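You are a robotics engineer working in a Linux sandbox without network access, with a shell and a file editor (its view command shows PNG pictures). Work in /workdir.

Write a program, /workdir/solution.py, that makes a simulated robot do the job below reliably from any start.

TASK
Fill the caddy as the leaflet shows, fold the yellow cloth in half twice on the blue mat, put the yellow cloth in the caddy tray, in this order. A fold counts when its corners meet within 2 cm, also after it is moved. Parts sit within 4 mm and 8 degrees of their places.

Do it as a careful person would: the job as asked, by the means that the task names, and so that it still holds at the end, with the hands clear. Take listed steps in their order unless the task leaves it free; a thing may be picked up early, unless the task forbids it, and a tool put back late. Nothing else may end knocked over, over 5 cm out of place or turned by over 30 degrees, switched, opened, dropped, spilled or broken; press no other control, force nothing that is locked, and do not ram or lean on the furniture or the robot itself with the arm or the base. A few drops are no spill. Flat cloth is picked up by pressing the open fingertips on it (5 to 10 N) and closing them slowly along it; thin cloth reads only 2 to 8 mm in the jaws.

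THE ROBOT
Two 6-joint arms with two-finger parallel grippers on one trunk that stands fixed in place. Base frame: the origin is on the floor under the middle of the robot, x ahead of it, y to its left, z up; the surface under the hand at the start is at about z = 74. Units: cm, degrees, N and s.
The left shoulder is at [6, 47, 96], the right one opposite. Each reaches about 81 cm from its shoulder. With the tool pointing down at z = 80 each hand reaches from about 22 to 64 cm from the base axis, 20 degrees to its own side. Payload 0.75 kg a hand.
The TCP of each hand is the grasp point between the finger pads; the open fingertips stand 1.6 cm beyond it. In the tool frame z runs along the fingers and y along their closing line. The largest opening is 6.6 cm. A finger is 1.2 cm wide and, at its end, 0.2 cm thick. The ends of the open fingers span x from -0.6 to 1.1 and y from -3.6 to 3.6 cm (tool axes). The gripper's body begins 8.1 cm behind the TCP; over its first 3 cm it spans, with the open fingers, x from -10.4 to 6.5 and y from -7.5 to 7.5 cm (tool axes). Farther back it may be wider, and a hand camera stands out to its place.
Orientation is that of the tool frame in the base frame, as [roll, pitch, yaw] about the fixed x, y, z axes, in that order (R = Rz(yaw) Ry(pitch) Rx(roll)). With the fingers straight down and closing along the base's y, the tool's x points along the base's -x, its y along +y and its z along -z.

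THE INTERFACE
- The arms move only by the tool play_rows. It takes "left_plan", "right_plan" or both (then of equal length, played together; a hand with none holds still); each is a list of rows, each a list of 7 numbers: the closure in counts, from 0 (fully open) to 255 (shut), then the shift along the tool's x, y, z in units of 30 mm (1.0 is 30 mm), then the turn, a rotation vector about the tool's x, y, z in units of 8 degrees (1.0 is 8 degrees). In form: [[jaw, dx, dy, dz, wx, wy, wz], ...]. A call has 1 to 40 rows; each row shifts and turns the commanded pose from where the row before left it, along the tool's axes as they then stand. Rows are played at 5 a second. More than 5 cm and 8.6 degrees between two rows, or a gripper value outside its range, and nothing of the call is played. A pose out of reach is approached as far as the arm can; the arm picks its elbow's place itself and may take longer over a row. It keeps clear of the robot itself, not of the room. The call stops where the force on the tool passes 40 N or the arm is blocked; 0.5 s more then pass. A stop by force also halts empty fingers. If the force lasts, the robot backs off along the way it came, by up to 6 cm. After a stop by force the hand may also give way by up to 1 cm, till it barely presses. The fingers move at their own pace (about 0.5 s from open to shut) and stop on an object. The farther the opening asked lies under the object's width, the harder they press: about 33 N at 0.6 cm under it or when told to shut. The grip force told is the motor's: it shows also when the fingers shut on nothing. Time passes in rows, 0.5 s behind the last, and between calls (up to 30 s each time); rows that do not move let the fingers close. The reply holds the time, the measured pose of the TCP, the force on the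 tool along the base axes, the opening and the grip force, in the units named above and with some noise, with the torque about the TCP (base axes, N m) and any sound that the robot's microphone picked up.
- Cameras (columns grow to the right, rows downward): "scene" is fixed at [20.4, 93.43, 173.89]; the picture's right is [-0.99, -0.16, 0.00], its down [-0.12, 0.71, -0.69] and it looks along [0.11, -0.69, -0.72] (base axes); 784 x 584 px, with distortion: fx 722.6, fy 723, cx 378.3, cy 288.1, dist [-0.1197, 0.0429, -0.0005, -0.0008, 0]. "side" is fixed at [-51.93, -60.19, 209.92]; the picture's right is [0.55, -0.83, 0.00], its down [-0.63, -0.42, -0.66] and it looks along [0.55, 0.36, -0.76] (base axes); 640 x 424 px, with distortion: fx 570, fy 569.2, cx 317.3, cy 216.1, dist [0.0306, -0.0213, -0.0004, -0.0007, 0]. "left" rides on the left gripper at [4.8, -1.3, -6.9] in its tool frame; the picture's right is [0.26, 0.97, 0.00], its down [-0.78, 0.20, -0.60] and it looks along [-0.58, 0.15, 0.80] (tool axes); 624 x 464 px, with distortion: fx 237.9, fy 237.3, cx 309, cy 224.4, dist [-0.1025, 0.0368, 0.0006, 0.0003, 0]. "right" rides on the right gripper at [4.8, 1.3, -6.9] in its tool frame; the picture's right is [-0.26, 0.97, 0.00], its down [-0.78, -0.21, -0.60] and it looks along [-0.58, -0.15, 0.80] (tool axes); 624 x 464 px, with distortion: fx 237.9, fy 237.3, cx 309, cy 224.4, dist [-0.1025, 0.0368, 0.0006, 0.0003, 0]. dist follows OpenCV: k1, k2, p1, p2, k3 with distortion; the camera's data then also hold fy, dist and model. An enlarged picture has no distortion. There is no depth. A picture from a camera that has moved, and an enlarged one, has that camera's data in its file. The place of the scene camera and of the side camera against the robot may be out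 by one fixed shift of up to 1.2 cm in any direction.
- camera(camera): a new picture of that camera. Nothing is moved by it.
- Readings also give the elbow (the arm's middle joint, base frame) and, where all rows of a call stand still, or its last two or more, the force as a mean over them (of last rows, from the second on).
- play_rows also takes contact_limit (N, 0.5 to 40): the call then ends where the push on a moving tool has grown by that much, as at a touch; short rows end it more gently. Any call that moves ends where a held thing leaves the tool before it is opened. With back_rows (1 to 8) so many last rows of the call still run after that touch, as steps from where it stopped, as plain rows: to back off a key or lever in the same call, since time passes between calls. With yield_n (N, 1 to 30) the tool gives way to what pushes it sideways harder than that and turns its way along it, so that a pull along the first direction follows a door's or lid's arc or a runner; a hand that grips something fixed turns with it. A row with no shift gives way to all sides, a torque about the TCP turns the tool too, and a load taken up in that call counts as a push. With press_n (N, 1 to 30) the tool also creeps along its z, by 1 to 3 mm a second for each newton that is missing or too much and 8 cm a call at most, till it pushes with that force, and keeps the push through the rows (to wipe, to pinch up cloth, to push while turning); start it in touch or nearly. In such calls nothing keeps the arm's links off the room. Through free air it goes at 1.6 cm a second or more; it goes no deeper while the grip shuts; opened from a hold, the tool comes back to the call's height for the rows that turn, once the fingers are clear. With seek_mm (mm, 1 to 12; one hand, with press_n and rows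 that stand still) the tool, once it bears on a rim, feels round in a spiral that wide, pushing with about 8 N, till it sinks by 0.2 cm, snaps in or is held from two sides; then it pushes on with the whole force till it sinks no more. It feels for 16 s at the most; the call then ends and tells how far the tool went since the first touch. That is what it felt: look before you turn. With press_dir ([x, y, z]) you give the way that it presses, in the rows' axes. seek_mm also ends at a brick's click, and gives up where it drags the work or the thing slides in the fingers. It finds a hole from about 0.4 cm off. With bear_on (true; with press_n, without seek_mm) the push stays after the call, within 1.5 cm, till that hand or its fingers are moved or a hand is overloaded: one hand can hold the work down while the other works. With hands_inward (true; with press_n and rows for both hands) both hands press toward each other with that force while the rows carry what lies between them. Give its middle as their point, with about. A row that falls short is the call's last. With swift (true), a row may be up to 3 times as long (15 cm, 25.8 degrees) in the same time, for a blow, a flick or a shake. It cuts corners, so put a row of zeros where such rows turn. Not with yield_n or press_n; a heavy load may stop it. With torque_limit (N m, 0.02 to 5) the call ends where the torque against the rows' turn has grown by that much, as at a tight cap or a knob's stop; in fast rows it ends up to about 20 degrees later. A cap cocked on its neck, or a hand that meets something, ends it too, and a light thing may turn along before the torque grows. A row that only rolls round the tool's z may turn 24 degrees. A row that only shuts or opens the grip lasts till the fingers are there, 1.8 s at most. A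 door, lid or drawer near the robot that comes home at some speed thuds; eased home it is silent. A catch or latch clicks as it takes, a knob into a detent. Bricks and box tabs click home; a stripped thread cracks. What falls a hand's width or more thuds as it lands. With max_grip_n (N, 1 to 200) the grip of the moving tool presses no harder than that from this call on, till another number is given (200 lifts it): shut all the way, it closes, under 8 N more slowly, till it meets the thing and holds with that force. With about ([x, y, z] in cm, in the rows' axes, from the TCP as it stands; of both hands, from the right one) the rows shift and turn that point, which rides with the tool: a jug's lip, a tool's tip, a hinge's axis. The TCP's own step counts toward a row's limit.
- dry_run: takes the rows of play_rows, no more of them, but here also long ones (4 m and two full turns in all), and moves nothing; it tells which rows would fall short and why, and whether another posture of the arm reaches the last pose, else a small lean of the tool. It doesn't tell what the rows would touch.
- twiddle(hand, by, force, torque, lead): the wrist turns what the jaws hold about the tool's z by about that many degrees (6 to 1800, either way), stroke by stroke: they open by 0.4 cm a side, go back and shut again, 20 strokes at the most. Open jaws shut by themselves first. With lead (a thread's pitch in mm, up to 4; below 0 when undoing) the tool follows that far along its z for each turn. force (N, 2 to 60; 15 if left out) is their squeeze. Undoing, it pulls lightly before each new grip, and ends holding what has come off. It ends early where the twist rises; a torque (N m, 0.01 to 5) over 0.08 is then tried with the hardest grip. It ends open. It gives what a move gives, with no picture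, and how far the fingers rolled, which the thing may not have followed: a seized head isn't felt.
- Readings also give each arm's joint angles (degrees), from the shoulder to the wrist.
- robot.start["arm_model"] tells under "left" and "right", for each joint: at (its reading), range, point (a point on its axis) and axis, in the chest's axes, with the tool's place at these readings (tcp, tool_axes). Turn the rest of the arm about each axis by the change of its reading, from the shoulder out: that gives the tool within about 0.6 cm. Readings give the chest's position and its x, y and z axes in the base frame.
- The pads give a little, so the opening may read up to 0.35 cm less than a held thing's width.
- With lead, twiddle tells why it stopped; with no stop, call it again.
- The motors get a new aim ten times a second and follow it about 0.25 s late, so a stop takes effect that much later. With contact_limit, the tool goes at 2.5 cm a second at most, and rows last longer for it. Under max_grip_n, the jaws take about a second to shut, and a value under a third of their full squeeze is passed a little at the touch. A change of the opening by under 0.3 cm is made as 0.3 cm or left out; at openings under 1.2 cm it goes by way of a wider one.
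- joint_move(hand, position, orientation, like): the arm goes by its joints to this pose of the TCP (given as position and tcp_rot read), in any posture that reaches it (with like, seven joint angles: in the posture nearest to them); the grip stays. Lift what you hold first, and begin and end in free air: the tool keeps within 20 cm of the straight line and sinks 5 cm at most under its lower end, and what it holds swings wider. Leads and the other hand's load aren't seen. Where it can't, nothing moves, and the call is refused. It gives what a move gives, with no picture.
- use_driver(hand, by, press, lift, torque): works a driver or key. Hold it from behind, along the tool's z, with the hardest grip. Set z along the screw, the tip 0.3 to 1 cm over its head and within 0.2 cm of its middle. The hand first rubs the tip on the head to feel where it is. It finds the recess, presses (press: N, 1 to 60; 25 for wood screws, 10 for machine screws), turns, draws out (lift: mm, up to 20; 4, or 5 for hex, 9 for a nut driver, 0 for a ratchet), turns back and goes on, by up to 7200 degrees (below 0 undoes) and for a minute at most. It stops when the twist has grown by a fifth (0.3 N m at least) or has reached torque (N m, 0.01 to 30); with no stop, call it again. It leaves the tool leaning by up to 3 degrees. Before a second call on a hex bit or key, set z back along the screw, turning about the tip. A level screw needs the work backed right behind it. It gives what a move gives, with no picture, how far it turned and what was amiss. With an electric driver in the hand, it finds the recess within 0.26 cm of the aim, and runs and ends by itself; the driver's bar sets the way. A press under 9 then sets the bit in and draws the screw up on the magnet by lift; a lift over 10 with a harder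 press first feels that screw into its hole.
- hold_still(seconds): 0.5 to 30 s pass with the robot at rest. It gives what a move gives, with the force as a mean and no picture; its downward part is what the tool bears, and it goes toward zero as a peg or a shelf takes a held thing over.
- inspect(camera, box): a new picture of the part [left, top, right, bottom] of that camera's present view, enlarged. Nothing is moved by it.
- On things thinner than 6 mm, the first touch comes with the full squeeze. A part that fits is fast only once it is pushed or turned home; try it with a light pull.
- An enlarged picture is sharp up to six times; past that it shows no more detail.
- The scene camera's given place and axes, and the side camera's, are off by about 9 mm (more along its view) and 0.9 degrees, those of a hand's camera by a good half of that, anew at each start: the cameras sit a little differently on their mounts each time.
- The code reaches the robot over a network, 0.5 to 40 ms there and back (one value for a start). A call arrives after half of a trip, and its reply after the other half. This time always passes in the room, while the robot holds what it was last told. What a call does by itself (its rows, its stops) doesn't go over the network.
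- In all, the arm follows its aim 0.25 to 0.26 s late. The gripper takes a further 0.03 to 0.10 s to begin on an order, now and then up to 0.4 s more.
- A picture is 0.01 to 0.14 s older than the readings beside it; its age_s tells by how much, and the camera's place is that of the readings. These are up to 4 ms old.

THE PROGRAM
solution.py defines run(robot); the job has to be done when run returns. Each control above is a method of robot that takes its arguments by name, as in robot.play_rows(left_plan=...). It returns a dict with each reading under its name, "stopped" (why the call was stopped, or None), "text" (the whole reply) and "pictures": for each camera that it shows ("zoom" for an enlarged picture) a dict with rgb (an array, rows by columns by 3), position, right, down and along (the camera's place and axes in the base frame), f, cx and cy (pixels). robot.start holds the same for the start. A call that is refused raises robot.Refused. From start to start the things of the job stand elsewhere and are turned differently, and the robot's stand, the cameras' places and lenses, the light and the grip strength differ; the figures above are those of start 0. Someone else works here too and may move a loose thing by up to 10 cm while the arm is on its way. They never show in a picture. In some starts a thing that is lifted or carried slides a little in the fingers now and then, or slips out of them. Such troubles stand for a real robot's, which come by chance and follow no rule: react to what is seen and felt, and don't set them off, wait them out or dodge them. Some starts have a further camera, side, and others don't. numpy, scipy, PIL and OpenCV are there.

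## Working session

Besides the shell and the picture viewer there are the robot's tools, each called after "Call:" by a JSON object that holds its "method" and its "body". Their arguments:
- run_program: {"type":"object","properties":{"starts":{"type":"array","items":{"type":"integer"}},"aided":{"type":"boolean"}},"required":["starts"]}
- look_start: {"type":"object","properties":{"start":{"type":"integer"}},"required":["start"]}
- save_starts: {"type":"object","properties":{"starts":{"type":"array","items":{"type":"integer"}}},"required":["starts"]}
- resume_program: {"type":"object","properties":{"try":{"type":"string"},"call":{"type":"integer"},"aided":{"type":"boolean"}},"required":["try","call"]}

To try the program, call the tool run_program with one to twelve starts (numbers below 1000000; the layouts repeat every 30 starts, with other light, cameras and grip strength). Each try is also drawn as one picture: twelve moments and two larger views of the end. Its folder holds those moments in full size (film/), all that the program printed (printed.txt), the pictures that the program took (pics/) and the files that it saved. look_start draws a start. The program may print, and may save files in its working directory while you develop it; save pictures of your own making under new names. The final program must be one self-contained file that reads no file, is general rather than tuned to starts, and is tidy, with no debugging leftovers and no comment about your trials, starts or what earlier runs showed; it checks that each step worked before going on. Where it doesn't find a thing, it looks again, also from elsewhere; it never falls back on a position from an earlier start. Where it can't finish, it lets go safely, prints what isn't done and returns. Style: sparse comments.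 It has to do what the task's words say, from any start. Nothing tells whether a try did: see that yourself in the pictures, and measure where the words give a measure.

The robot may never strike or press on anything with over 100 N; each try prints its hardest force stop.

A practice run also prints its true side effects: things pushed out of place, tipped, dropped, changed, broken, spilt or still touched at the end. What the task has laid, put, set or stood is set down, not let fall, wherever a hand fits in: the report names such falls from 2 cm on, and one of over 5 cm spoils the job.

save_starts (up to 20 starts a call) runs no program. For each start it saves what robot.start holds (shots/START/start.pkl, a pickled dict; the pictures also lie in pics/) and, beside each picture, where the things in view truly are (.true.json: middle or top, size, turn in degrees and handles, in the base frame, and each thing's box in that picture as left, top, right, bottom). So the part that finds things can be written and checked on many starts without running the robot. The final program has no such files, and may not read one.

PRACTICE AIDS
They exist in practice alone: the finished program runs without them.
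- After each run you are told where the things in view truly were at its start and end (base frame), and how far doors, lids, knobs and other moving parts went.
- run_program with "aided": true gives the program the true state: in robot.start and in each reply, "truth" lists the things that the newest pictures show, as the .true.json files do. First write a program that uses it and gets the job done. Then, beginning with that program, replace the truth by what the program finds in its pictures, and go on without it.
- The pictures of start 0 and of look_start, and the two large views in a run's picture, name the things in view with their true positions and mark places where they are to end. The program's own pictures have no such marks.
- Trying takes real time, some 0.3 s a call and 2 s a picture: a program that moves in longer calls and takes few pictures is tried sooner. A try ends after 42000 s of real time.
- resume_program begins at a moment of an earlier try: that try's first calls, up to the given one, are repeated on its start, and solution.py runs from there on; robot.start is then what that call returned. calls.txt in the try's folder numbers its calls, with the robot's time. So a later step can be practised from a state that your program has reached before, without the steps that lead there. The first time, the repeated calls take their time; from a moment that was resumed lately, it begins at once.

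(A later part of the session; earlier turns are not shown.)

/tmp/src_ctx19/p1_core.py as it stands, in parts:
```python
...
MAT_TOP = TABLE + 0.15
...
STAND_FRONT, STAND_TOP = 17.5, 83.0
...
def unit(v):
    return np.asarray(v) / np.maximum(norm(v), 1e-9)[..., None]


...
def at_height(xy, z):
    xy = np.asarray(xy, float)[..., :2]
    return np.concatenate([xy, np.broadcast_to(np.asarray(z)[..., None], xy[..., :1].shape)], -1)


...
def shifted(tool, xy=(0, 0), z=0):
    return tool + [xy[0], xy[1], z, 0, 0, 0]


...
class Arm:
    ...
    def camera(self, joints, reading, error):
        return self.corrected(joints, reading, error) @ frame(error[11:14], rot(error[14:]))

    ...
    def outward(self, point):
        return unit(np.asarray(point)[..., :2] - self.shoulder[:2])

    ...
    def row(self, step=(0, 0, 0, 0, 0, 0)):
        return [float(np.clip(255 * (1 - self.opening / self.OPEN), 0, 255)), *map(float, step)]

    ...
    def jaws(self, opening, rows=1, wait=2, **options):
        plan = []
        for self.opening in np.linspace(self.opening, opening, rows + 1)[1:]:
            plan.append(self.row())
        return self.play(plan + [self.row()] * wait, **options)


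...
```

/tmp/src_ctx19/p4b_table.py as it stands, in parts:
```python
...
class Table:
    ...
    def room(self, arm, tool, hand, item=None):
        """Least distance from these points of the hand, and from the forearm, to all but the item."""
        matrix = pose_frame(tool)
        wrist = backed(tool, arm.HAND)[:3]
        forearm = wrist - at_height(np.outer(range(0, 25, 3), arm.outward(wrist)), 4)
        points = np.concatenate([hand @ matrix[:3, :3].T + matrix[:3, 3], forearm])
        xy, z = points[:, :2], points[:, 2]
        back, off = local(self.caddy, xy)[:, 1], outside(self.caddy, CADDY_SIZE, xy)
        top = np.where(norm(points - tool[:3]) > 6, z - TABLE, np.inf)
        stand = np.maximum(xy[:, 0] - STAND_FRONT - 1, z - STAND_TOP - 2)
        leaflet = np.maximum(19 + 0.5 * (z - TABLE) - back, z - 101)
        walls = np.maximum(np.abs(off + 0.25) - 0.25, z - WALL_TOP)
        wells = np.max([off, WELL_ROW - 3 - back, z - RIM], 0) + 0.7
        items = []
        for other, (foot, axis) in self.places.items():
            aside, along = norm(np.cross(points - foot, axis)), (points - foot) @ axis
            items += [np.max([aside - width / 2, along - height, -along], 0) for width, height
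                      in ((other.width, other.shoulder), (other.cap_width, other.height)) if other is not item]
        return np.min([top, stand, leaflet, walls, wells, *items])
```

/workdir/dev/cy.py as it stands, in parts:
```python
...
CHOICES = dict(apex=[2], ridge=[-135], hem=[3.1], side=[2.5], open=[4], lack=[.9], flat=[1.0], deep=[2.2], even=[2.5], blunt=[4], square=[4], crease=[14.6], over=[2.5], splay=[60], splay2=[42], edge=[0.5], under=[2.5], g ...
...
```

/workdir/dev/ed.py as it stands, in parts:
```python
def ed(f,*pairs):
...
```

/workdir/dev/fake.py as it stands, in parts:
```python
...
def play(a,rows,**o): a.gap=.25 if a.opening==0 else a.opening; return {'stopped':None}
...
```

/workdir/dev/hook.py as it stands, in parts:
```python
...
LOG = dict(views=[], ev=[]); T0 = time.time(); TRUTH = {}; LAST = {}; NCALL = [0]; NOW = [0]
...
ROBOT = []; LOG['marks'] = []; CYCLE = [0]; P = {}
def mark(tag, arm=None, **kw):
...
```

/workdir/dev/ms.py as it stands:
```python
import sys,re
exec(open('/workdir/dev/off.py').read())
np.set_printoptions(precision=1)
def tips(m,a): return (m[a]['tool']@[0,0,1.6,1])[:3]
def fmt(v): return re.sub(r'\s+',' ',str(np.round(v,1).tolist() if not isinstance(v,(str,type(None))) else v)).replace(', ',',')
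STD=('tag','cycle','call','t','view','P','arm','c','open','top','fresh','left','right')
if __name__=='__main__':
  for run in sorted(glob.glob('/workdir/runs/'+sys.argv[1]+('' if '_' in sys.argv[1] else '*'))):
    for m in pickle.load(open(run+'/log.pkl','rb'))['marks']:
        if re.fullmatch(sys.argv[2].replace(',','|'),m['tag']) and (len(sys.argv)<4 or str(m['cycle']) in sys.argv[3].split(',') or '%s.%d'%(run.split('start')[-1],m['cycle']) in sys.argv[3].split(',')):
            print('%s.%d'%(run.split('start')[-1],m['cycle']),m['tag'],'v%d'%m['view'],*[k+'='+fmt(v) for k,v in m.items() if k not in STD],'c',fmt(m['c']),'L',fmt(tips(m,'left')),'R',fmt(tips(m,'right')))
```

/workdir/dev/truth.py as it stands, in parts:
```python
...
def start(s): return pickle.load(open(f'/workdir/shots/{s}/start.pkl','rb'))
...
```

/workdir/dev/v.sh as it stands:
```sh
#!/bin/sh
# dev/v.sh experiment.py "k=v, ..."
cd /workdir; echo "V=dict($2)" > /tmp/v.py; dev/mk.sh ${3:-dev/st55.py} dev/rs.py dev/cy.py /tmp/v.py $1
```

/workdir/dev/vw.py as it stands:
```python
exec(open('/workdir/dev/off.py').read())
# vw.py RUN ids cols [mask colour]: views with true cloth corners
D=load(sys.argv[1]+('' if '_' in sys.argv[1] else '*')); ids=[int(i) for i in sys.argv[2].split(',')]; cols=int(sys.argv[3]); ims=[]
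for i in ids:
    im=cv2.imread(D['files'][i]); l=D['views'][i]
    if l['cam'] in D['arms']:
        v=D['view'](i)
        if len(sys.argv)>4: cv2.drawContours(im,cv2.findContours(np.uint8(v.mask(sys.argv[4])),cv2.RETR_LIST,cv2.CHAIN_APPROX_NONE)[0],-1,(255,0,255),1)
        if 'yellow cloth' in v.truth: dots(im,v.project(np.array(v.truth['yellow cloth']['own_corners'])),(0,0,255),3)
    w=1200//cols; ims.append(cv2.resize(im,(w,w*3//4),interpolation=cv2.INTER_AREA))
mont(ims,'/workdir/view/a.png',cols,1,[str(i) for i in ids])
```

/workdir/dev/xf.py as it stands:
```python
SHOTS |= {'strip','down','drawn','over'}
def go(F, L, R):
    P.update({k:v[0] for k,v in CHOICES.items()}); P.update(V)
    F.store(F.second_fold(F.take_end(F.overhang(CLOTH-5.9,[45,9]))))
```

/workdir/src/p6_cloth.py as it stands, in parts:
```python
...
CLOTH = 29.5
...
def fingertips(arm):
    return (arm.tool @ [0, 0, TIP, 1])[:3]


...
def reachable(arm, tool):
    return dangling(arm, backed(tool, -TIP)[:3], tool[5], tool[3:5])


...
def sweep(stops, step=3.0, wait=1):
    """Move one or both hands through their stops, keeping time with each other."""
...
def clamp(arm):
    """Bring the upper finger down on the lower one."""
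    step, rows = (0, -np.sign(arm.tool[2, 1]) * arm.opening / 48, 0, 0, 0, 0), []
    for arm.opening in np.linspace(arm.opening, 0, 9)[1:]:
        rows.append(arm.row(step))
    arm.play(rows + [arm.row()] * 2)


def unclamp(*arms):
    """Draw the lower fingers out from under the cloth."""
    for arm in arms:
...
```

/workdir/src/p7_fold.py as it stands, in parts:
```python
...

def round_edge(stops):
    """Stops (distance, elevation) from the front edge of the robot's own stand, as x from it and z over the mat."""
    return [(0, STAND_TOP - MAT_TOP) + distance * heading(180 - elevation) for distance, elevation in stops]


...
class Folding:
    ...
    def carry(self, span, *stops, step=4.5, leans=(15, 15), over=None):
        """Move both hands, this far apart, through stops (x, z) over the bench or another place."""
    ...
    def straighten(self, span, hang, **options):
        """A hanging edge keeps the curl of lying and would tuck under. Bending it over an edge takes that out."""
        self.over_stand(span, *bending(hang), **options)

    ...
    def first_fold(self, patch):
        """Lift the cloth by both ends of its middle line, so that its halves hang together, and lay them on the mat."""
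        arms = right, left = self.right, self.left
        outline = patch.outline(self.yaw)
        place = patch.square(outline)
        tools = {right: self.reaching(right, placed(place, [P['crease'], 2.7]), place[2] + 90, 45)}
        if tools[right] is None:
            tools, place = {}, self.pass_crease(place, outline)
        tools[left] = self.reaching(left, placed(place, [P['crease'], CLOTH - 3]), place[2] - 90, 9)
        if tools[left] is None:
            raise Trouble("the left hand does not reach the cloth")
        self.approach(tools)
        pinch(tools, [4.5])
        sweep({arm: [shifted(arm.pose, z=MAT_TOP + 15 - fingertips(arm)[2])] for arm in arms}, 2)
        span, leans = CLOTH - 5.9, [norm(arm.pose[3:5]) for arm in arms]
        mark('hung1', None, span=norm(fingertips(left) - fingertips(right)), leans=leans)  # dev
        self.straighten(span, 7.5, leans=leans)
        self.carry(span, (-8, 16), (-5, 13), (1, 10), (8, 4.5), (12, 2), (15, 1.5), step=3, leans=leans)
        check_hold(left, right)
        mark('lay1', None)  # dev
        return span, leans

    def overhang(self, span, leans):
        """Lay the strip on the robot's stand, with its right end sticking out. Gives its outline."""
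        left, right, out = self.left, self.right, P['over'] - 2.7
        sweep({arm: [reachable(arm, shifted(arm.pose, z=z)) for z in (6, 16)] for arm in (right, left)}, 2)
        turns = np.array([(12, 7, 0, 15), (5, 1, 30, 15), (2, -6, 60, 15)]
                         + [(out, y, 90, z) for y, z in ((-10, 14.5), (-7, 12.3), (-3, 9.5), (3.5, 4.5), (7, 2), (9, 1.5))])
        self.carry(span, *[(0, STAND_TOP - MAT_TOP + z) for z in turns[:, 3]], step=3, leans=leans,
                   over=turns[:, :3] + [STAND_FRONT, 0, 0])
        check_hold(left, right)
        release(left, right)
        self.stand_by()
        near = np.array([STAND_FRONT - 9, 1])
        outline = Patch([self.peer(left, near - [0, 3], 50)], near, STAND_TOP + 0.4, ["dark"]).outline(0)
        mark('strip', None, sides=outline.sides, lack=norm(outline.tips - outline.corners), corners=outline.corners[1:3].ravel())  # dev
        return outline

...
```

View /workdir/view/a.png

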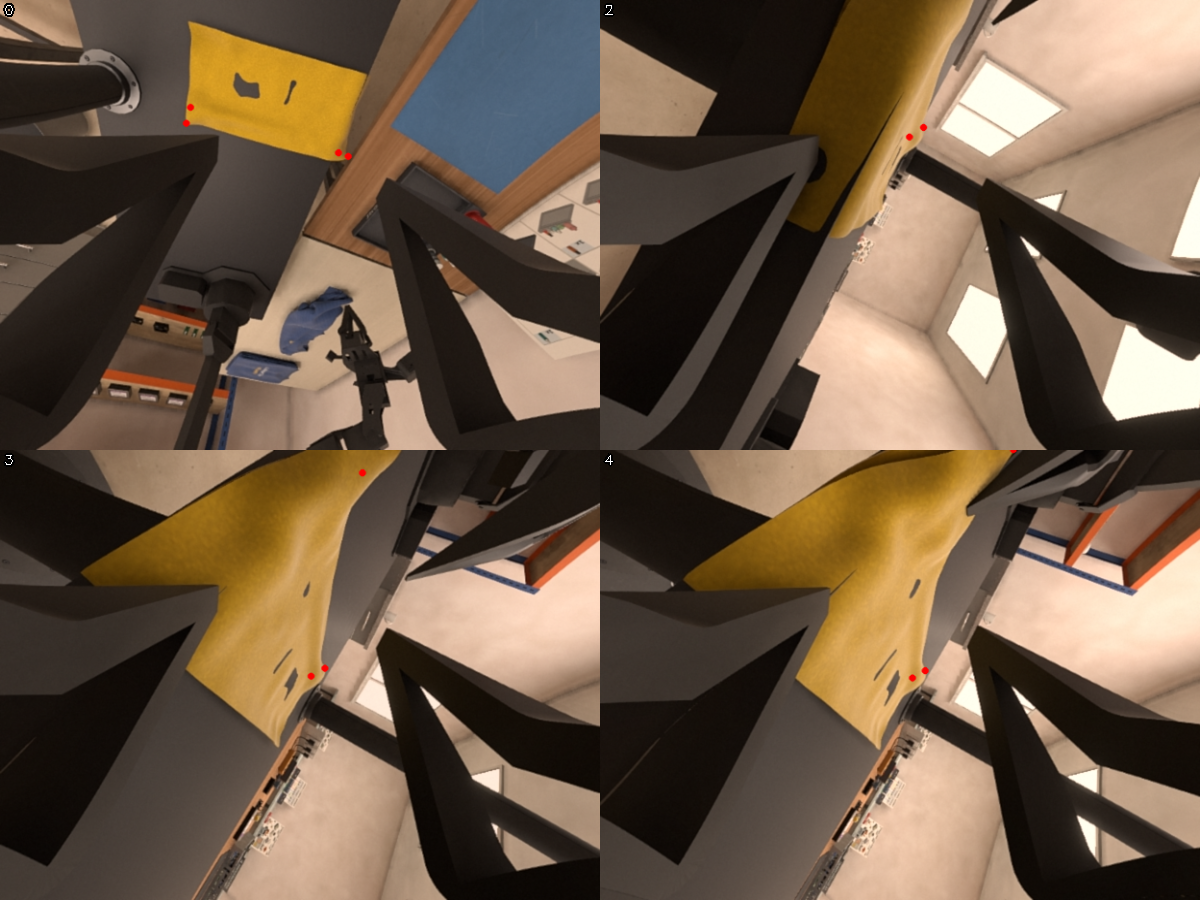

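```bash
cd /workdir; python3 - <<'E'
import sys; sys.path.insert(0,'dev')
from ed import ed
ed('src/p6_cloth.py',"""    arm.play(rows + [arm.row()] * 2)
""","""    arm.play(rows + [arm.row()] * 2)
    if arm.gap > 1:
        arm.opening = arm.gap
        arm.jaws(0, rows=6)
""")
ed('src/p7_fold.py',"def round_edge(stops):",'''# The strip's way down (short of its place, height). Its edges drag before the rest lands, which keeps them together.
LANDING = np.array([(-23, 14.5), (-21, 12.6), (-18, 11.2), (-12, 10.4), (-6, 4.5), (-2.5, 2), (0, 1.5)])


def round_edge(stops):''',"(-8, 16), (-5, 13), (1, 10), (8, 4.5), (12, 2), (15, 1.5), step","*(LANDING + [15, 0]), step",
"(5, 1, 30, 15), (2, -6, 60, 15)]\n                         + [(out, y, 90, z) for y, z in ((-10, 14.5), (-7, 12.3), (-3, 9.5), (3.5, 4.5), (7, 2), (9, 1.5))])",
"(5, -1, 30, 15), (2, -9, 60, 15)] + [(out, 8 + y, 90, z) for y, z in LANDING])","STAND_FRONT - 9, 1])","STAND_FRONT - 9, 4])")
E
dev/v.sh dev/xf.py ""
```

```text
(no output)
```

Call:
{"method": "resume_program", "body": {"try": "107_start55", "call": 386, "aided": true}}

```text
start 55: the program ran to its end; ended at 659 s after 19 calls; force stops 0; side effects: screen cloth is still touched; picture: runs/117_start55/film.png
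truly, at the start (base frame, cm): air duster middle [30.6, -3.7, 79.9], turned -101.0 degrees; putty pot middle [28.4, -20.5, 76.8], turned 137.0 degrees; screen spray middle [32.1, -10.4, 79.3], turned 51.0 degrees; swab tube middle [29.6, 2.0, 78.0], turned 95.0 degrees; keyboard brush middle [26.2, -9.1, 77.8], turned -59.0 degrees; yellow cloth middle [55.0, 25.1, 76.1], its own corners [[43.8, 27.1, 75.4], [48.0, 23.1, 74.3], [58.9, 15.5, 74.3], [61.8, 37.7, 74.4]], 30% lying open; blue mat top [50.3, 23.5, 74.2], turned -98.0 degrees; caddy tray top [47.4, -11.4, 74.4], turned -98.0 degrees; caddy middle [50.3, -11.8, 75.5], turned -98.0 degrees
truly, at the end (base frame, cm): air duster middle [61.0, -6.7, 80.3], turned -157.0 degrees; putty pot middle [60.1, -11.9, 77.2], turned 99.0 degrees; screen spray middle [59.3, -16.6, 79.7], turned 106.0 degrees; swab tube middle [58.4, -20.9, 78.4], turned 101.0 degrees; keyboard brush middle [57.7, -24.6, 78.2], turned -49.0 degrees; yellow cloth middle [5.7, 3.3, 83.6], its own corners [[-9.1, -3.8, 83.5], [19.9, -2.4, 86.8], [20.2, -2.4, 86.3], [-7.2, -1.7, 83.4]], 50% lying open; blue mat top [50.3, 23.5, 74.2], turned -98.0 degrees; caddy tray top [46.3, -12.6, 74.4], turned -101.0 degrees; caddy middle [49.3, -13.2, 75.5], turned -101.0 degrees
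truly, parts that move: white spares box right side turns from 90 (shut) to 0 (open) degrees: 0 at the start, 0 to 0 on the way, 0 at the end; white spares box right front ear turns from 90 (shut) to 0 (open) degrees: -0 at the start, -0 to -0 on the way, -0 at the end; white spares box right back ear turns from 90 (shut) to 0 (open) degrees: 0 at the start, 0 to 0 on the way, 0 at the end; white spares box right lid wing turns from 90 (shut) to 0 (open) degrees: 0 at the start, 0 to 0 on the way, 0 at the end
the left hand does not hold the cloth
t 659.1 196
```

```bash
cd /workdir; T=strip,shut,hung2,laid,over,down,square,arched,entered,clamped,drawn,stored; python3 dev/ms.py 117 $T | sed 's/ L \[.* R/ R/'; python3 dev/tg.py 117 $T 5
```

```text
55.0 strip v1 sides=[28.7,15.3,25.9,14.3] lack=[2.1,0.4,0.2,0.1] corners=[19.5,-4.5,17.1,10.5] c [[-9.1,-3.8,83.5],[20.5,-2.9,82.8],[19.3,-3.3,80.7],[-7.2,-1.7,83.4]] R [31.8,-28.1,96.0]
55.0 shut v4 gap=[2.6,0.0] c [[-9.1,-3.8,83.5],[19.9,-2.4,86.8],[20.2,-2.4,86.3],[-7.2,-1.7,83.4]] R [17.8,-1.7,85.3]
2
```

View /workdir/view/a.png

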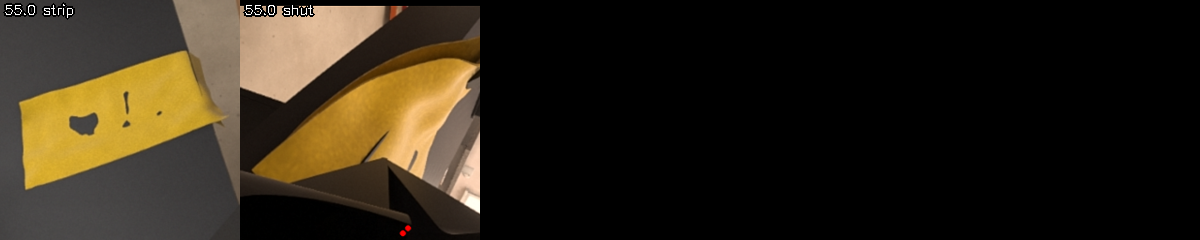

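```bash
cd /workdir; cut -c1-250 runs/117_start55/log.txt | tail -4; python3 dev/ms.py 117 under,before,shut; python3 dev/ms.py 107 under,before,shut;  python3 dev/vw.py 117_start55 0,2,3,4 2
```

```text
[10 637 122] MARK strip 6.56 2.50 {'sides': array([28.73, 15.27, 25.89, 14.26]), 'lack': array([2.06, 0.45, 0.21, 0.11]), 'corners': array([19.49, -4.54, 17.1 , 10.54])}
[14 651 163] MARK under 6.56 6.56 {}
[16 654 174] MARK before 6.56 6.56 {}
[19 659 196] MARK shut 0.00 0.26 {'gap': [np.float64(2.6), np.float64(0.0)]}
55.0 under v2 c [[-9.1,-3.8,83.5],[20.5,-2.9,82.7],[19.2,-3.3,80.7],[-7.2,-1.7,83.4]] L [17.8,7.1,85.3] R [17.9,-1.3,81.8]
55.0 before v3 c [[-9.1,-3.8,83.5],[19.9,-2.2,85.8],[20.3,-2.7,84.9],[-7.2,-1.7,83.4]] L [17.3,6.9,86.7] R [17.0,-0.8,86.7]
55.0 shut v4 gap=[2.6,0.0] c [[-9.1,-3.8,83.5],[19.9,-2.4,86.8],[20.2,-2.4,86.3],[-7.2,-1.7,83.4]] L [18.3,7.7,84.7] R [17.8,-1.7,85.3]
55.0 under v17 c [[-9.4,7.0,83.4],[18.0,5.9,80.6],[19.7,6.7,81.4],[-9.0,7.0,83.9]] L [17.8,3.4,82.1] R [18.1,-5.5,82.0]
55.0 before v18 c [[-9.4,7.0,83.4],[18.5,4.9,84.2],[20.3,6.4,85.3],[-9.0,7.0,83.9]] L [17.3,3.2,86.7] R [17.0,-4.9,86.7]
55.0 shut v19 gap=[2.6,2.6] c [[-9.4,7.0,83.4],[18.3,4.4,85.0],[19.8,6.0,86.2],[-9.0,7.0,83.9]] L [18.2,4.0,84.9] R [17.9,-6.0,85.1]
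```

View /workdir/view/a.png

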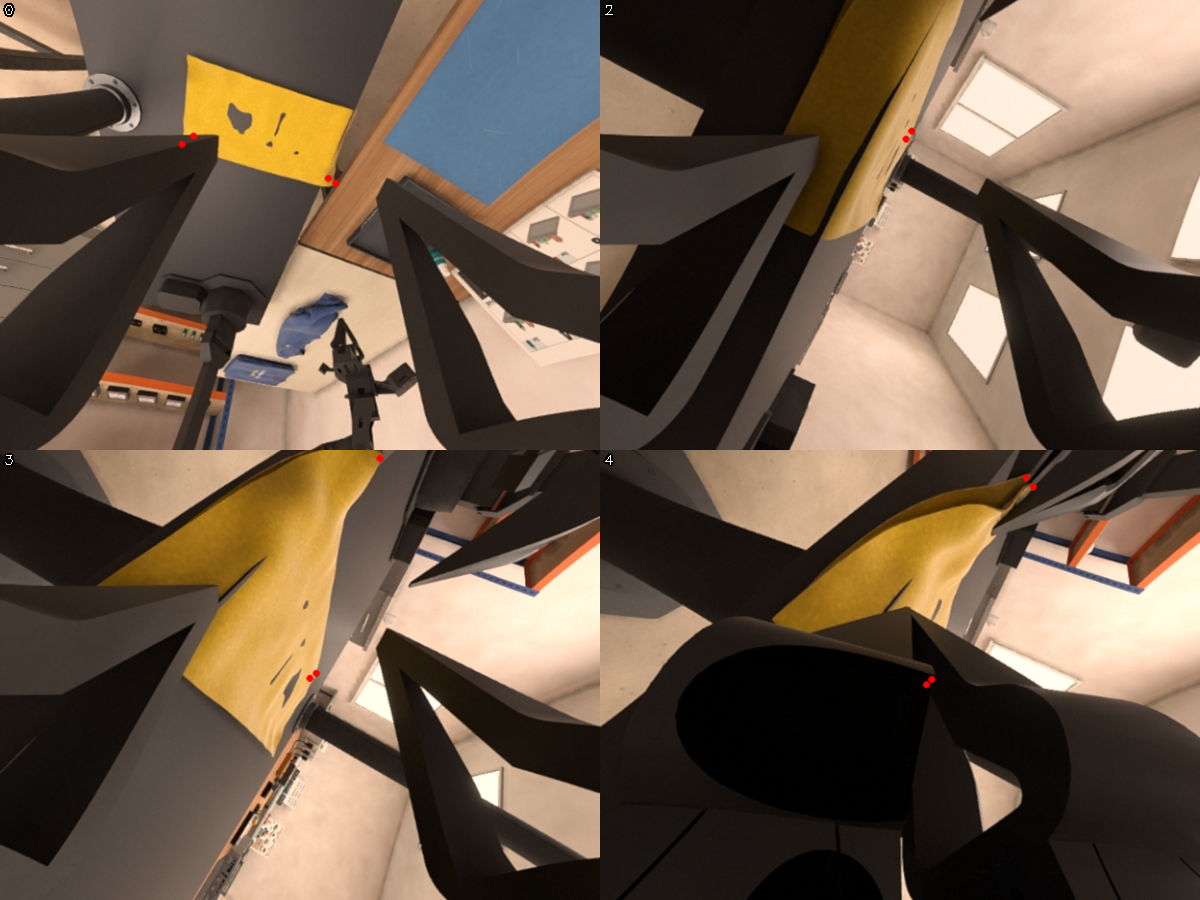

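```bash
cd /workdir; python3 - <<'E'
import sys; sys.path.insert(0,'dev')
from ed import ed
ed('src/p4b_table.py',"wrist - at_height(np.outer(range(0, 25, 3), arm.outward(wrist)), 4)","wrist + np.outer(range(0, 25, 3), unit(arm.shoulder - wrist)) - [0, 0, 4]")
E
cat >> dev/hook.py <<'E'
ZOOMS = []
def zoom(point, radius, cam='scene', tag=''):
    p = ROBOT[0].start['pictures'].get(cam) if 'pictures' in ROBOT[0].start else None
    p = p or LOG.setdefault('cam' + cam, None) or ROBOT[0].camera(camera=cam)['pictures'][cam]; LOG['cam' + cam] = {k: v for k, v in p.items() if k != 'rgb'}
    d = np.subtract(point, p['position']); w = d @ p['along']; u, v, r = p['cx'] + p['f'] * (d @ p['right']) / w, p['cy'] + p['f'] * (d @ p['down']) / w, p['f'] * radius / w
    im = ROBOT[0].inspect(camera=cam, box=[int(u - r), int(v - r), int(u + r), int(v + r)])['pictures']['zoom']['rgb']
    ZOOMS.append(cv2.putText(cv2.resize(np.ascontiguousarray(im[..., ::-1]), (400, 400), interpolation=cv2.INTER_AREA), tag, (4, 16), 0, .5, (255, 255, 255)))
    z = ZOOMS + [0 * ZOOMS[0]] * (-len(ZOOMS) % 3); cv2.imwrite('zooms.png', np.vstack([np.hstack(z[i:i + 3]) for i in range(0, len(z), 3)]))
    mark('zoom', None, at=tag)
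E
cat > /tmp/x3.py <<'E'
def go(F, L, R):
    P.update({k:v[0] for k,v in CHOICES.items()}); P.update(V)
    span,leans=CLOTH-5.9,[45,9]
    zoom([42,33,75],10,tag='mat')
    sweep({arm: [reachable(arm, shifted(arm.pose, z=z)) for z in (6, 16)] for arm in (R, L)}, 2)
    zoom(fingertips(L)-[0,0,8],11,tag='hang')
    def to(*t):
        t=np.array(t); F.carry(span, *[(0, STAND_TOP - MAT_TOP + z) for z in t[:, 3]], step=3, leans=leans, over=t[:, :3] + [STAND_FRONT, 0, 0])
    to((12, 7, 0, 15), (5, -1, 30, 15), (2, -9, 60, 15),(-.2,-15,90,14.5))
    for y,z in LANDING[[0,2,3,4]]:
        to((-.2,8+y,90,z)); zoom(at_height(fingertips(L)+[3,-2,0],87),11,tag=str(z))
E
dev/v.sh /tmp/x3.py ""
```

```text
(no output)
```

Call:
{"method": "resume_program", "body": {"try": "107_start55", "call": 386, "aided": true}}

```text
start 55: the program ran to its end; ended at 619 s after 7 calls; force stops 0; side effects: screen cloth is still touched; picture: runs/118_start55/film.png
truly, at the start (base frame, cm): air duster middle [30.6, -3.7, 79.9], turned -101.0 degrees; putty pot middle [28.4, -20.5, 76.8], turned 137.0 degrees; screen spray middle [32.1, -10.4, 79.3], turned 51.0 degrees; swab tube middle [29.6, 2.0, 78.0], turned 95.0 degrees; keyboard brush middle [26.2, -9.1, 77.8], turned -59.0 degrees; yellow cloth middle [55.0, 25.1, 76.1], its own corners [[43.8, 27.1, 75.4], [48.0, 23.1, 74.3], [58.9, 15.5, 74.3], [61.8, 37.7, 74.4]], 30% lying open; blue mat top [50.3, 23.5, 74.2], turned -98.0 degrees; caddy tray top [47.4, -11.4, 74.4], turned -98.0 degrees; caddy middle [50.3, -11.8, 75.5], turned -98.0 degrees
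truly, at the end (base frame, cm): air duster middle [61.0, -6.7, 80.3], turned -157.0 degrees; putty pot middle [60.1, -11.9, 77.2], turned 99.0 degrees; screen spray middle [59.3, -16.6, 79.7], turned 106.0 degrees; swab tube middle [58.4, -20.9, 78.4], turned 101.0 degrees; keyboard brush middle [57.7, -24.6, 78.2], turned -49.0 degrees; yellow cloth middle [5.1, -14.9, 90.5], its own corners [[-9.1, -19.5, 84.9], [19.3, -15.9, 84.0], [19.8, -12.8, 83.6], [-9.4, -16.4, 84.2]], 11% lying open; blue mat top [50.3, 23.5, 74.2], turned -98.0 degrees; caddy tray top [46.3, -12.6, 74.4], turned -101.0 degrees; caddy middle [49.3, -13.2, 75.5], turned -101.0 degrees
truly, parts that move: white spares box right side turns from 90 (shut) to 0 (open) degrees: 0 at the start, 0 to 0 on the way, 0 at the end; white spares box right front ear turns from 90 (shut) to 0 (open) degrees: -0 at the start, -0 to -0 on the way, -0 at the end; white spares box right back ear turns from 90 (shut) to 0 (open) degrees: 0 at the start, 0 to 0 on the way, 0 at the end; white spares box right lid wing turns from 90 (shut) to 0 (open) degrees: 0 at the start, 0 to 0 on the way, 0 at the end
x=[int(u - r), int(v - r), int(u + r), int(v + r)])['pictures']['zoom']['rgb']
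         ~~~~~~~~~~~~~~~~^^^^^^^^^^^^^^^^^^^^^^^^^^^^^^^^^^^^^^^^^^^^^^^^^^^^^^^^^^^^^^^^^^
  File "solution.py", line 2030, in f
    r = getattr(s.r, k)(**kw); NCALL[0] += 1; s.take(r)
           ~~~~~~~~~~~~^^
Refused: -7 is not a number from 0 to 784

t 619.2 59
```

```bash
cd /workdir; python3 dev/ms.py 118 zoom
```

```text
55.0 zoom v1 at=mat c [[38.4,38.1,75.0],[33.8,9.3,75.7],[33.3,8.8,74.3],[39.5,37.9,74.3]] L [50.7,31.9,75.6] R [46.9,8.9,75.6]
55.0 zoom v2 at=hang c [[48.3,36.4,77.6],[43.8,7.8,77.0],[46.6,6.7,76.2],[49.9,35.9,77.9]] L [50.6,31.9,90.5] R [47.1,8.5,90.2]
```

View /workdir/runs/118_start55/zooms.png

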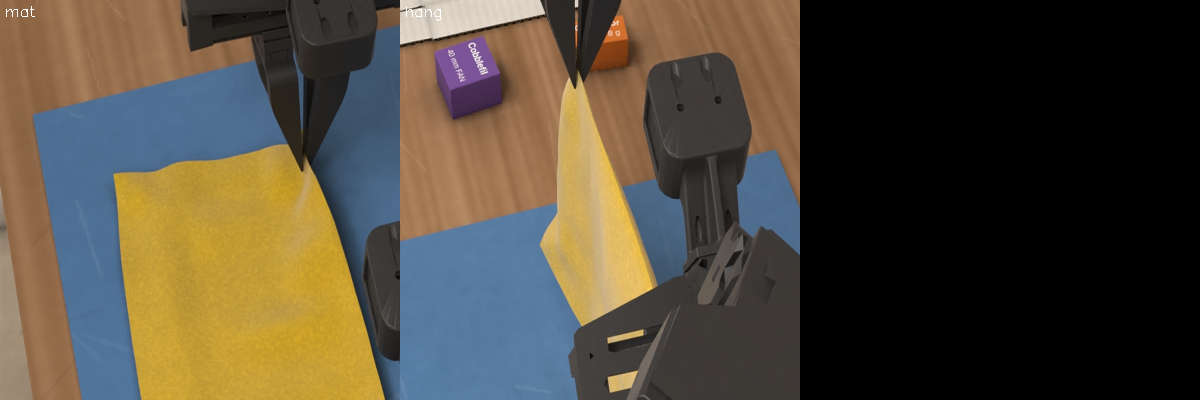

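```bash
cd /workdir; python3 - <<'E'
import sys; sys.path.insert(0,'dev')
from ed import ed
ed('src/p7_fold.py',"        turns = np.array([(12, 7, 0, 15), (5, -1, 30, 15), (2, -9, 60, 15)]","        self.straighten(span, 7.5, leans=leans)\n        turns = np.array([(9, -12, 0, 15), (7, -13, 30, 15), (3, -14, 60, 15)]")
E
dev/v.sh dev/xf.py ""
```

```text
(no output)
```

Call:
{"method": "resume_program", "body": {"try": "107_start55", "call": 386, "aided": true}}

```text
start 55: the program ran to its end; ended at 737 s after 67 calls; force stops 0; side effects: none; picture: runs/119_start55/film.png
truly, at the start (base frame, cm): air duster middle [30.6, -3.7, 79.9], turned -101.0 degrees; putty pot middle [28.4, -20.5, 76.8], turned 137.0 degrees; screen spray middle [32.1, -10.4, 79.3], turned 51.0 degrees; swab tube middle [29.6, 2.0, 78.0], turned 95.0 degrees; keyboard brush middle [26.2, -9.1, 77.8], turned -59.0 degrees; yellow cloth middle [55.0, 25.1, 76.1], its own corners [[43.8, 27.1, 75.4], [48.0, 23.1, 74.3], [58.9, 15.5, 74.3], [61.8, 37.7, 74.4]], 30% lying open; blue mat top [50.3, 23.5, 74.2], turned -98.0 degrees; caddy tray top [47.4, -11.4, 74.4], turned -98.0 degrees; caddy middle [50.3, -11.8, 75.5], turned -98.0 degrees
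truly, at the end (base frame, cm): air duster middle [61.0, -6.7, 80.3], turned -157.0 degrees; putty pot middle [60.1, -11.9, 77.2], turned 99.0 degrees; screen spray middle [59.3, -16.6, 79.7], turned 106.0 degrees; swab tube middle [58.4, -20.9, 78.4], turned 101.0 degrees; keyboard brush middle [57.7, -24.6, 78.2], turned -49.0 degrees; yellow cloth middle [45.4, -7.9, 75.5], its own corners [[38.0, 0.5, 76.7], [39.4, -18.2, 74.5], [38.7, -19.5, 74.8], [42.8, 2.2, 75.6]], 33% lying open; blue mat top [50.3, 23.5, 74.2], turned -98.0 degrees; caddy tray top [46.3, -12.6, 74.4], turned -101.0 degrees; caddy middle [49.3, -13.2, 75.5], turned -101.0 degrees; leaflet middle [87.1, -4.9, 87.3], turned -100.0 degrees; fan carton middle [49.6, 57.4, 75.2], turned -91.0 degrees
truly, parts that move: white spares box right side turns from 90 (shut) to 0 (open) degrees: 0 at the start, 0 to 0 on the way, 0 at the end; white spares box right front ear turns from 90 (shut) to 0 (open) degrees: -0 at the start, -0 to -0 on the way, -0 at the end; white spares box right back ear turns from 90 (shut) to 0 (open) degrees: 0 at the start, 0 to 0 on the way, 0 at the end; white spares box right lid wing turns from 90 (shut) to 0 (open) degrees: 0 at the start, 0 to 0 on the way, 0 at the end
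the cloth does not lie folded in the tray
t 737.4 387
```

```bash
cd /workdir; T=strip,shut,hung2,laid,over,down,square,arched,entered,clamped,drawn,stored; python3 dev/ms.py 119 $T | sed 's/ L \[.* R/ R/'; python3 dev/tg.py 119 $T 5
```

```text
55.0 strip v1 sides=[29.6,15.1,27.9,14.2] lack=[1.4,0.2,0.2,0.3] corners=[19.6,-4.9,18.8,10.1] c [[-9.7,-3.4,84.1],[19.9,-3.5,83.7],[19.6,-3.8,81.8],[-9.7,-2.7,83.4]] R [31.8,-27.9,95.8]
55.0 shut v4 gap=[2.6,2.6] c [[-9.7,-3.4,84.1],[19.2,-3.1,86.4],[19.4,-3.2,86.3],[-9.7,-2.7,83.4]] R [17.9,-2.1,85.2]
55.0 hung2 v6 c [[24.9,12.3,76.6],[26.1,11.9,106.3],[26.3,11.8,106.8],[26.9,12.2,76.9]] R [26.8,12.9,104.7]
55.0 laid v7 corner=[32.0,10.1] off=[-0.6,1.4] blunt=0.4 turn=5.0 c [[31.3,8.7,75.0],[41.9,8.0,85.5],[41.9,8.2,86.1],[33.0,8.2,74.3]] R [42.7,8.9,83.9]
55.0 over v9 c [[31.4,8.7,75.0],[36.5,11.0,82.1],[36.2,11.4,82.6],[33.0,8.2,74.3]] R [37.4,11.8,80.4]
55.0 down v11 c [[32.0,8.1,75.0],[34.7,11.5,77.4],[34.3,11.8,77.9],[33.6,7.7,74.3]] R [35.5,12.3,75.7]
55.0 square v12 sides=[14.8,15.0,15.2,16.7] lack=[0.1,0.8,0.1,1.8] yaw=-6.5 c [[31.8,6.8,74.9],[31.8,10.2,74.3],[31.8,10.1,75.3],[33.4,6.5,74.3]] R [32.2,-27.8,95.4]
55.0 square v13 sides=[14.8,14.7,15.3,17.9] lack=[0.0,0.7,0.1,1.9] yaw=3.0 c [[33.4,5.4,74.8],[32.9,8.8,74.3],[32.9,8.7,75.3],[35.1,5.4,74.3]] R [32.2,-27.8,95.4]
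55.0 arched v14 c [[33.5,5.8,75.2],[34.0,8.4,74.7],[34.1,8.3,75.5],[35.2,5.3,74.3]] R [37.8,6.3,75.5]
55.0 entered v15 c [[35.1,8.1,75.7],[34.0,9.4,76.6],[36.0,9.3,77.3],[37.0,6.6,74.3]] R [38.9,9.0,75.5]
55.0 clamped v16 gap=1.6 c [[33.9,7.5,75.9],[32.7,9.8,75.0],[33.1,9.7,76.2],[34.8,6.4,74.4]] R [38.2,8.8,74.7]
55.0 drawn v18 gap=1.6 c [[38.0,0.5,76.7],[39.7,-19.0,75.6],[38.0,-18.5,77.9],[42.8,2.2,75.6]] R [43.1,-18.7,77.5]
55.0 stored v19 over=5.8 area=245.7 c [[38.0,0.5,76.7],[39.4,-18.2,74.5],[38.7,-19.5,74.8],[42.8,2.2,75.6]] R [45.2,-14.0,91.3]
13
```

View /workdir/view/a.png

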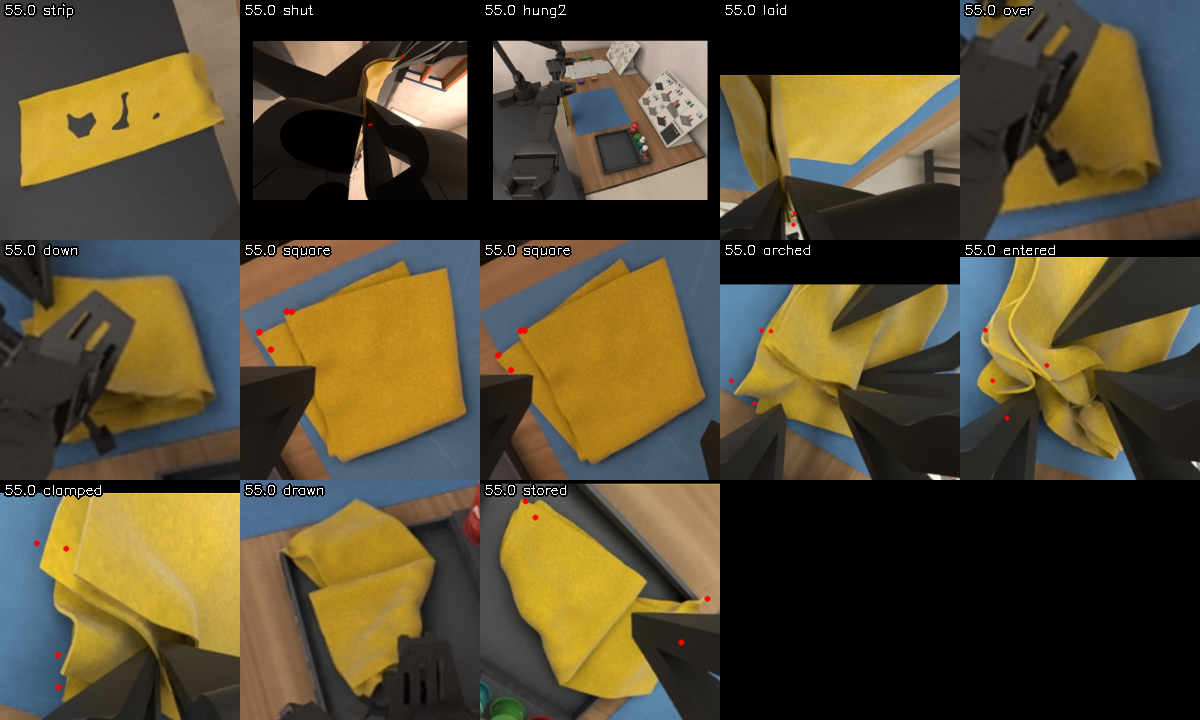

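```bash
cd /workdir; python3 dev/ms.py 119 before,shut,hung2,laid,over,down | sed 's/ c \[.* L/ L/'; python3 dev/vw.py 119_start55 0,7,8,10 2
```

```text
55.0 before v3 L [17.3,6.4,86.8] R [17.0,-1.1,86.7]
55.0 shut v4 gap=[2.6,2.6] L [18.3,7.2,84.8] R [17.9,-2.1,85.2]
55.0 hung2 v6 L [29.4,22.2,105.1] R [26.8,12.9,104.7]
55.0 laid v7 corner=[32.0,10.1] off=[-0.6,1.4] blunt=0.4 turn=5.0 L [44.7,18.0,83.8] R [42.7,8.9,83.9]
55.0 over v9 L [39.2,21.3,80.0] R [37.4,11.8,80.4]
55.0 down v11 L [37.3,21.4,75.8] R [35.5,12.3,75.7]
```

View /workdir/view/a.png

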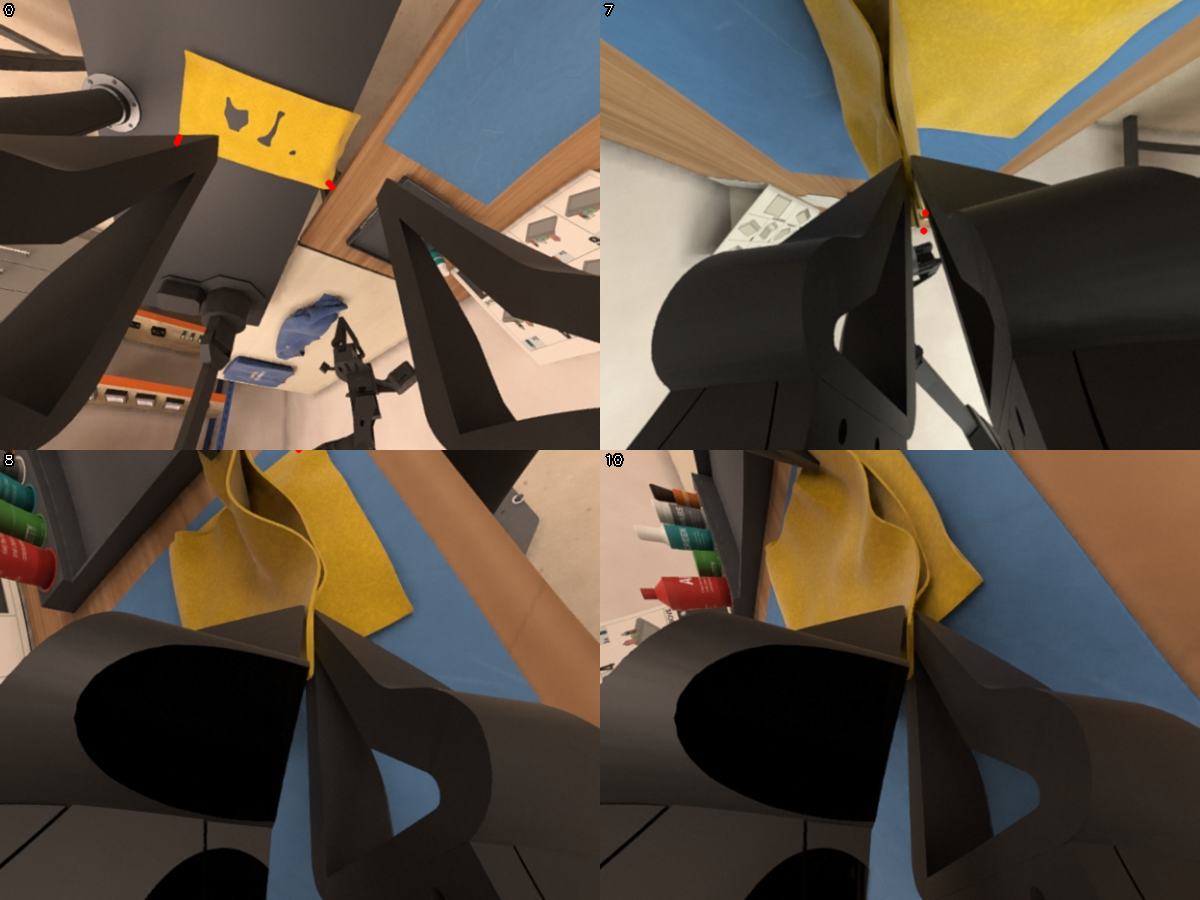

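```bash
cd /workdir; python3 dev/ms.py '10[4-7]' shut,hung2,laid,down,square,z.*,d.* | sed 's/ L \[.* R/ R/; s/ \(sides\|corner\)=.* c / c /' | head -30; grep -n "" runs/119_start55/calls.txt | sed -n '396,412p' | cut -c1-70; grep MARK runs/119_start55/log.txt | cut -c1-30 | head -8
```

```text
55.0 shut v11 gap=[2.2,2.6] c [[-9.4,7.5,83.5],[20.1,6.9,85.2],[20.7,6.5,85.1],[-9.0,7.6,83.4]] R [17.7,-4.5,85.2]
55.0 hung2 v14 c [[31.8,24.7,77.5],[32.6,24.4,107.3],[32.4,23.8,108.1],[32.7,25.4,78.3]] R [29.3,13.9,105.3]
55.0 laid v15 c [[34.1,23.8,74.3],[47.0,20.2,89.5],[46.6,19.7,90.3],[36.4,24.2,74.3]] R [43.6,8.7,86.8]
55.0 down v19 c [[36.5,23.5,74.3],[33.8,19.3,85.7],[32.4,19.1,85.6],[38.7,23.1,74.4]] R [30.5,8.5,83.5]
55.0 square v21 c [[36.5,23.5,74.3],[26.3,18.8,74.0],[26.8,19.5,74.1],[38.7,23.1,74.3]] R [31.9,-28.0,95.4]
55.0 laid v4 c [[37.5,23.7,74.3],[50.0,19.5,89.2],[49.8,18.8,90.1],[39.3,23.9,74.4]] R [46.4,7.8,86.9]
55.0 laid v5 c [[37.5,23.7,74.3],[50.0,19.5,89.2],[49.8,18.8,90.1],[39.3,23.9,74.4]] R [46.4,7.8,86.9]
55.0 laid v6 c [[37.5,23.7,74.3],[46.0,20.2,88.9],[45.5,19.6,89.7],[39.3,23.9,74.4]] R [42.8,9.3,86.6]
55.0 laid v7 c [[37.5,23.7,74.3],[46.0,20.2,88.9],[45.5,19.6,89.7],[39.3,23.9,74.4]] R [42.8,9.3,86.6]
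55.0 laid v8 c [[37.5,23.7,74.3],[43.1,21.1,87.2],[42.2,20.6,87.9],[39.3,23.9,74.4]] R [40.0,10.1,85.1]
55.0 laid v9 c [[37.5,23.7,74.3],[43.1,21.1,87.2],[42.2,20.6,87.9],[39.3,23.9,74.4]] R [40.0,10.1,85.1]
55.0 down v11 c [[37.5,23.5,74.3],[38.9,22.9,77.9],[37.6,22.5,77.9],[39.3,23.9,74.3]] R [37.3,12.1,75.9]
55.0 square v12 c [[36.7,22.8,74.3],[37.5,23.6,75.0],[37.1,23.5,75.0],[38.4,23.2,74.4]] R [31.8,-28.2,95.8]
55.0 shut v19 gap=[2.6,2.6] c [[-9.4,7.0,83.4],[18.3,4.4,85.0],[19.8,6.0,86.2],[-9.0,7.0,83.9]] R [17.9,-6.0,85.1]
55.0 hung2 v21 c [[32.5,25.7,77.4],[29.1,23.7,105.4],[29.7,25.6,106.8],[29.9,26.8,77.4]] R [25.9,13.8,104.4]
55.0 laid v22 c [[35.0,22.2,74.3],[43.7,18.9,85.1],[44.1,20.8,86.6],[34.1,22.0,75.1]] R [41.0,8.8,85.9]
55.0 down v25 c [[34.8,21.9,74.3],[35.8,18.9,76.0],[35.3,20.8,77.3],[34.0,21.7,74.6]] R [33.7,8.9,75.6]
55.0 square v26 c [[34.1,21.2,74.3],[33.1,18.8,76.0],[33.0,20.9,74.4],[33.3,21.0,74.3]] R [32.1,-28.0,95.6]
396:396 640.8 s camera
397:397 643.5 s play_rows
398:398 651.8 s play_rows
399:399 654.3 s play_rows
400:400 654.3 s camera
401:401 657.6 s play_rows
402:402 657.6 s camera
403:403 660.2 s play_rows
404:404 662.7 s play_rows
405:405 662.7 s camera
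406:406 666.2 s play_rows
407:407 666.2 s camera
408:408 667.8 s play_rows
409:409 667.8 s camera
410:410 673.5 s play_rows
411:411 673.5 s camera
412:412 675.5 s play_rows
[10 641 111] MARK strip 6.56 2
[14 654 141] MARK under 6.56 6
[16 658 150] MARK before 6.56 
[19 663 167] MARK shut 0.26 0.
[21 666 182] MARK up 0.26 0.26
[23 668 188] MARK hung2 0.26 0
[25 674 212] MARK laid 0.26 0.
[28 676 220] MARK over 0.26 0.
```

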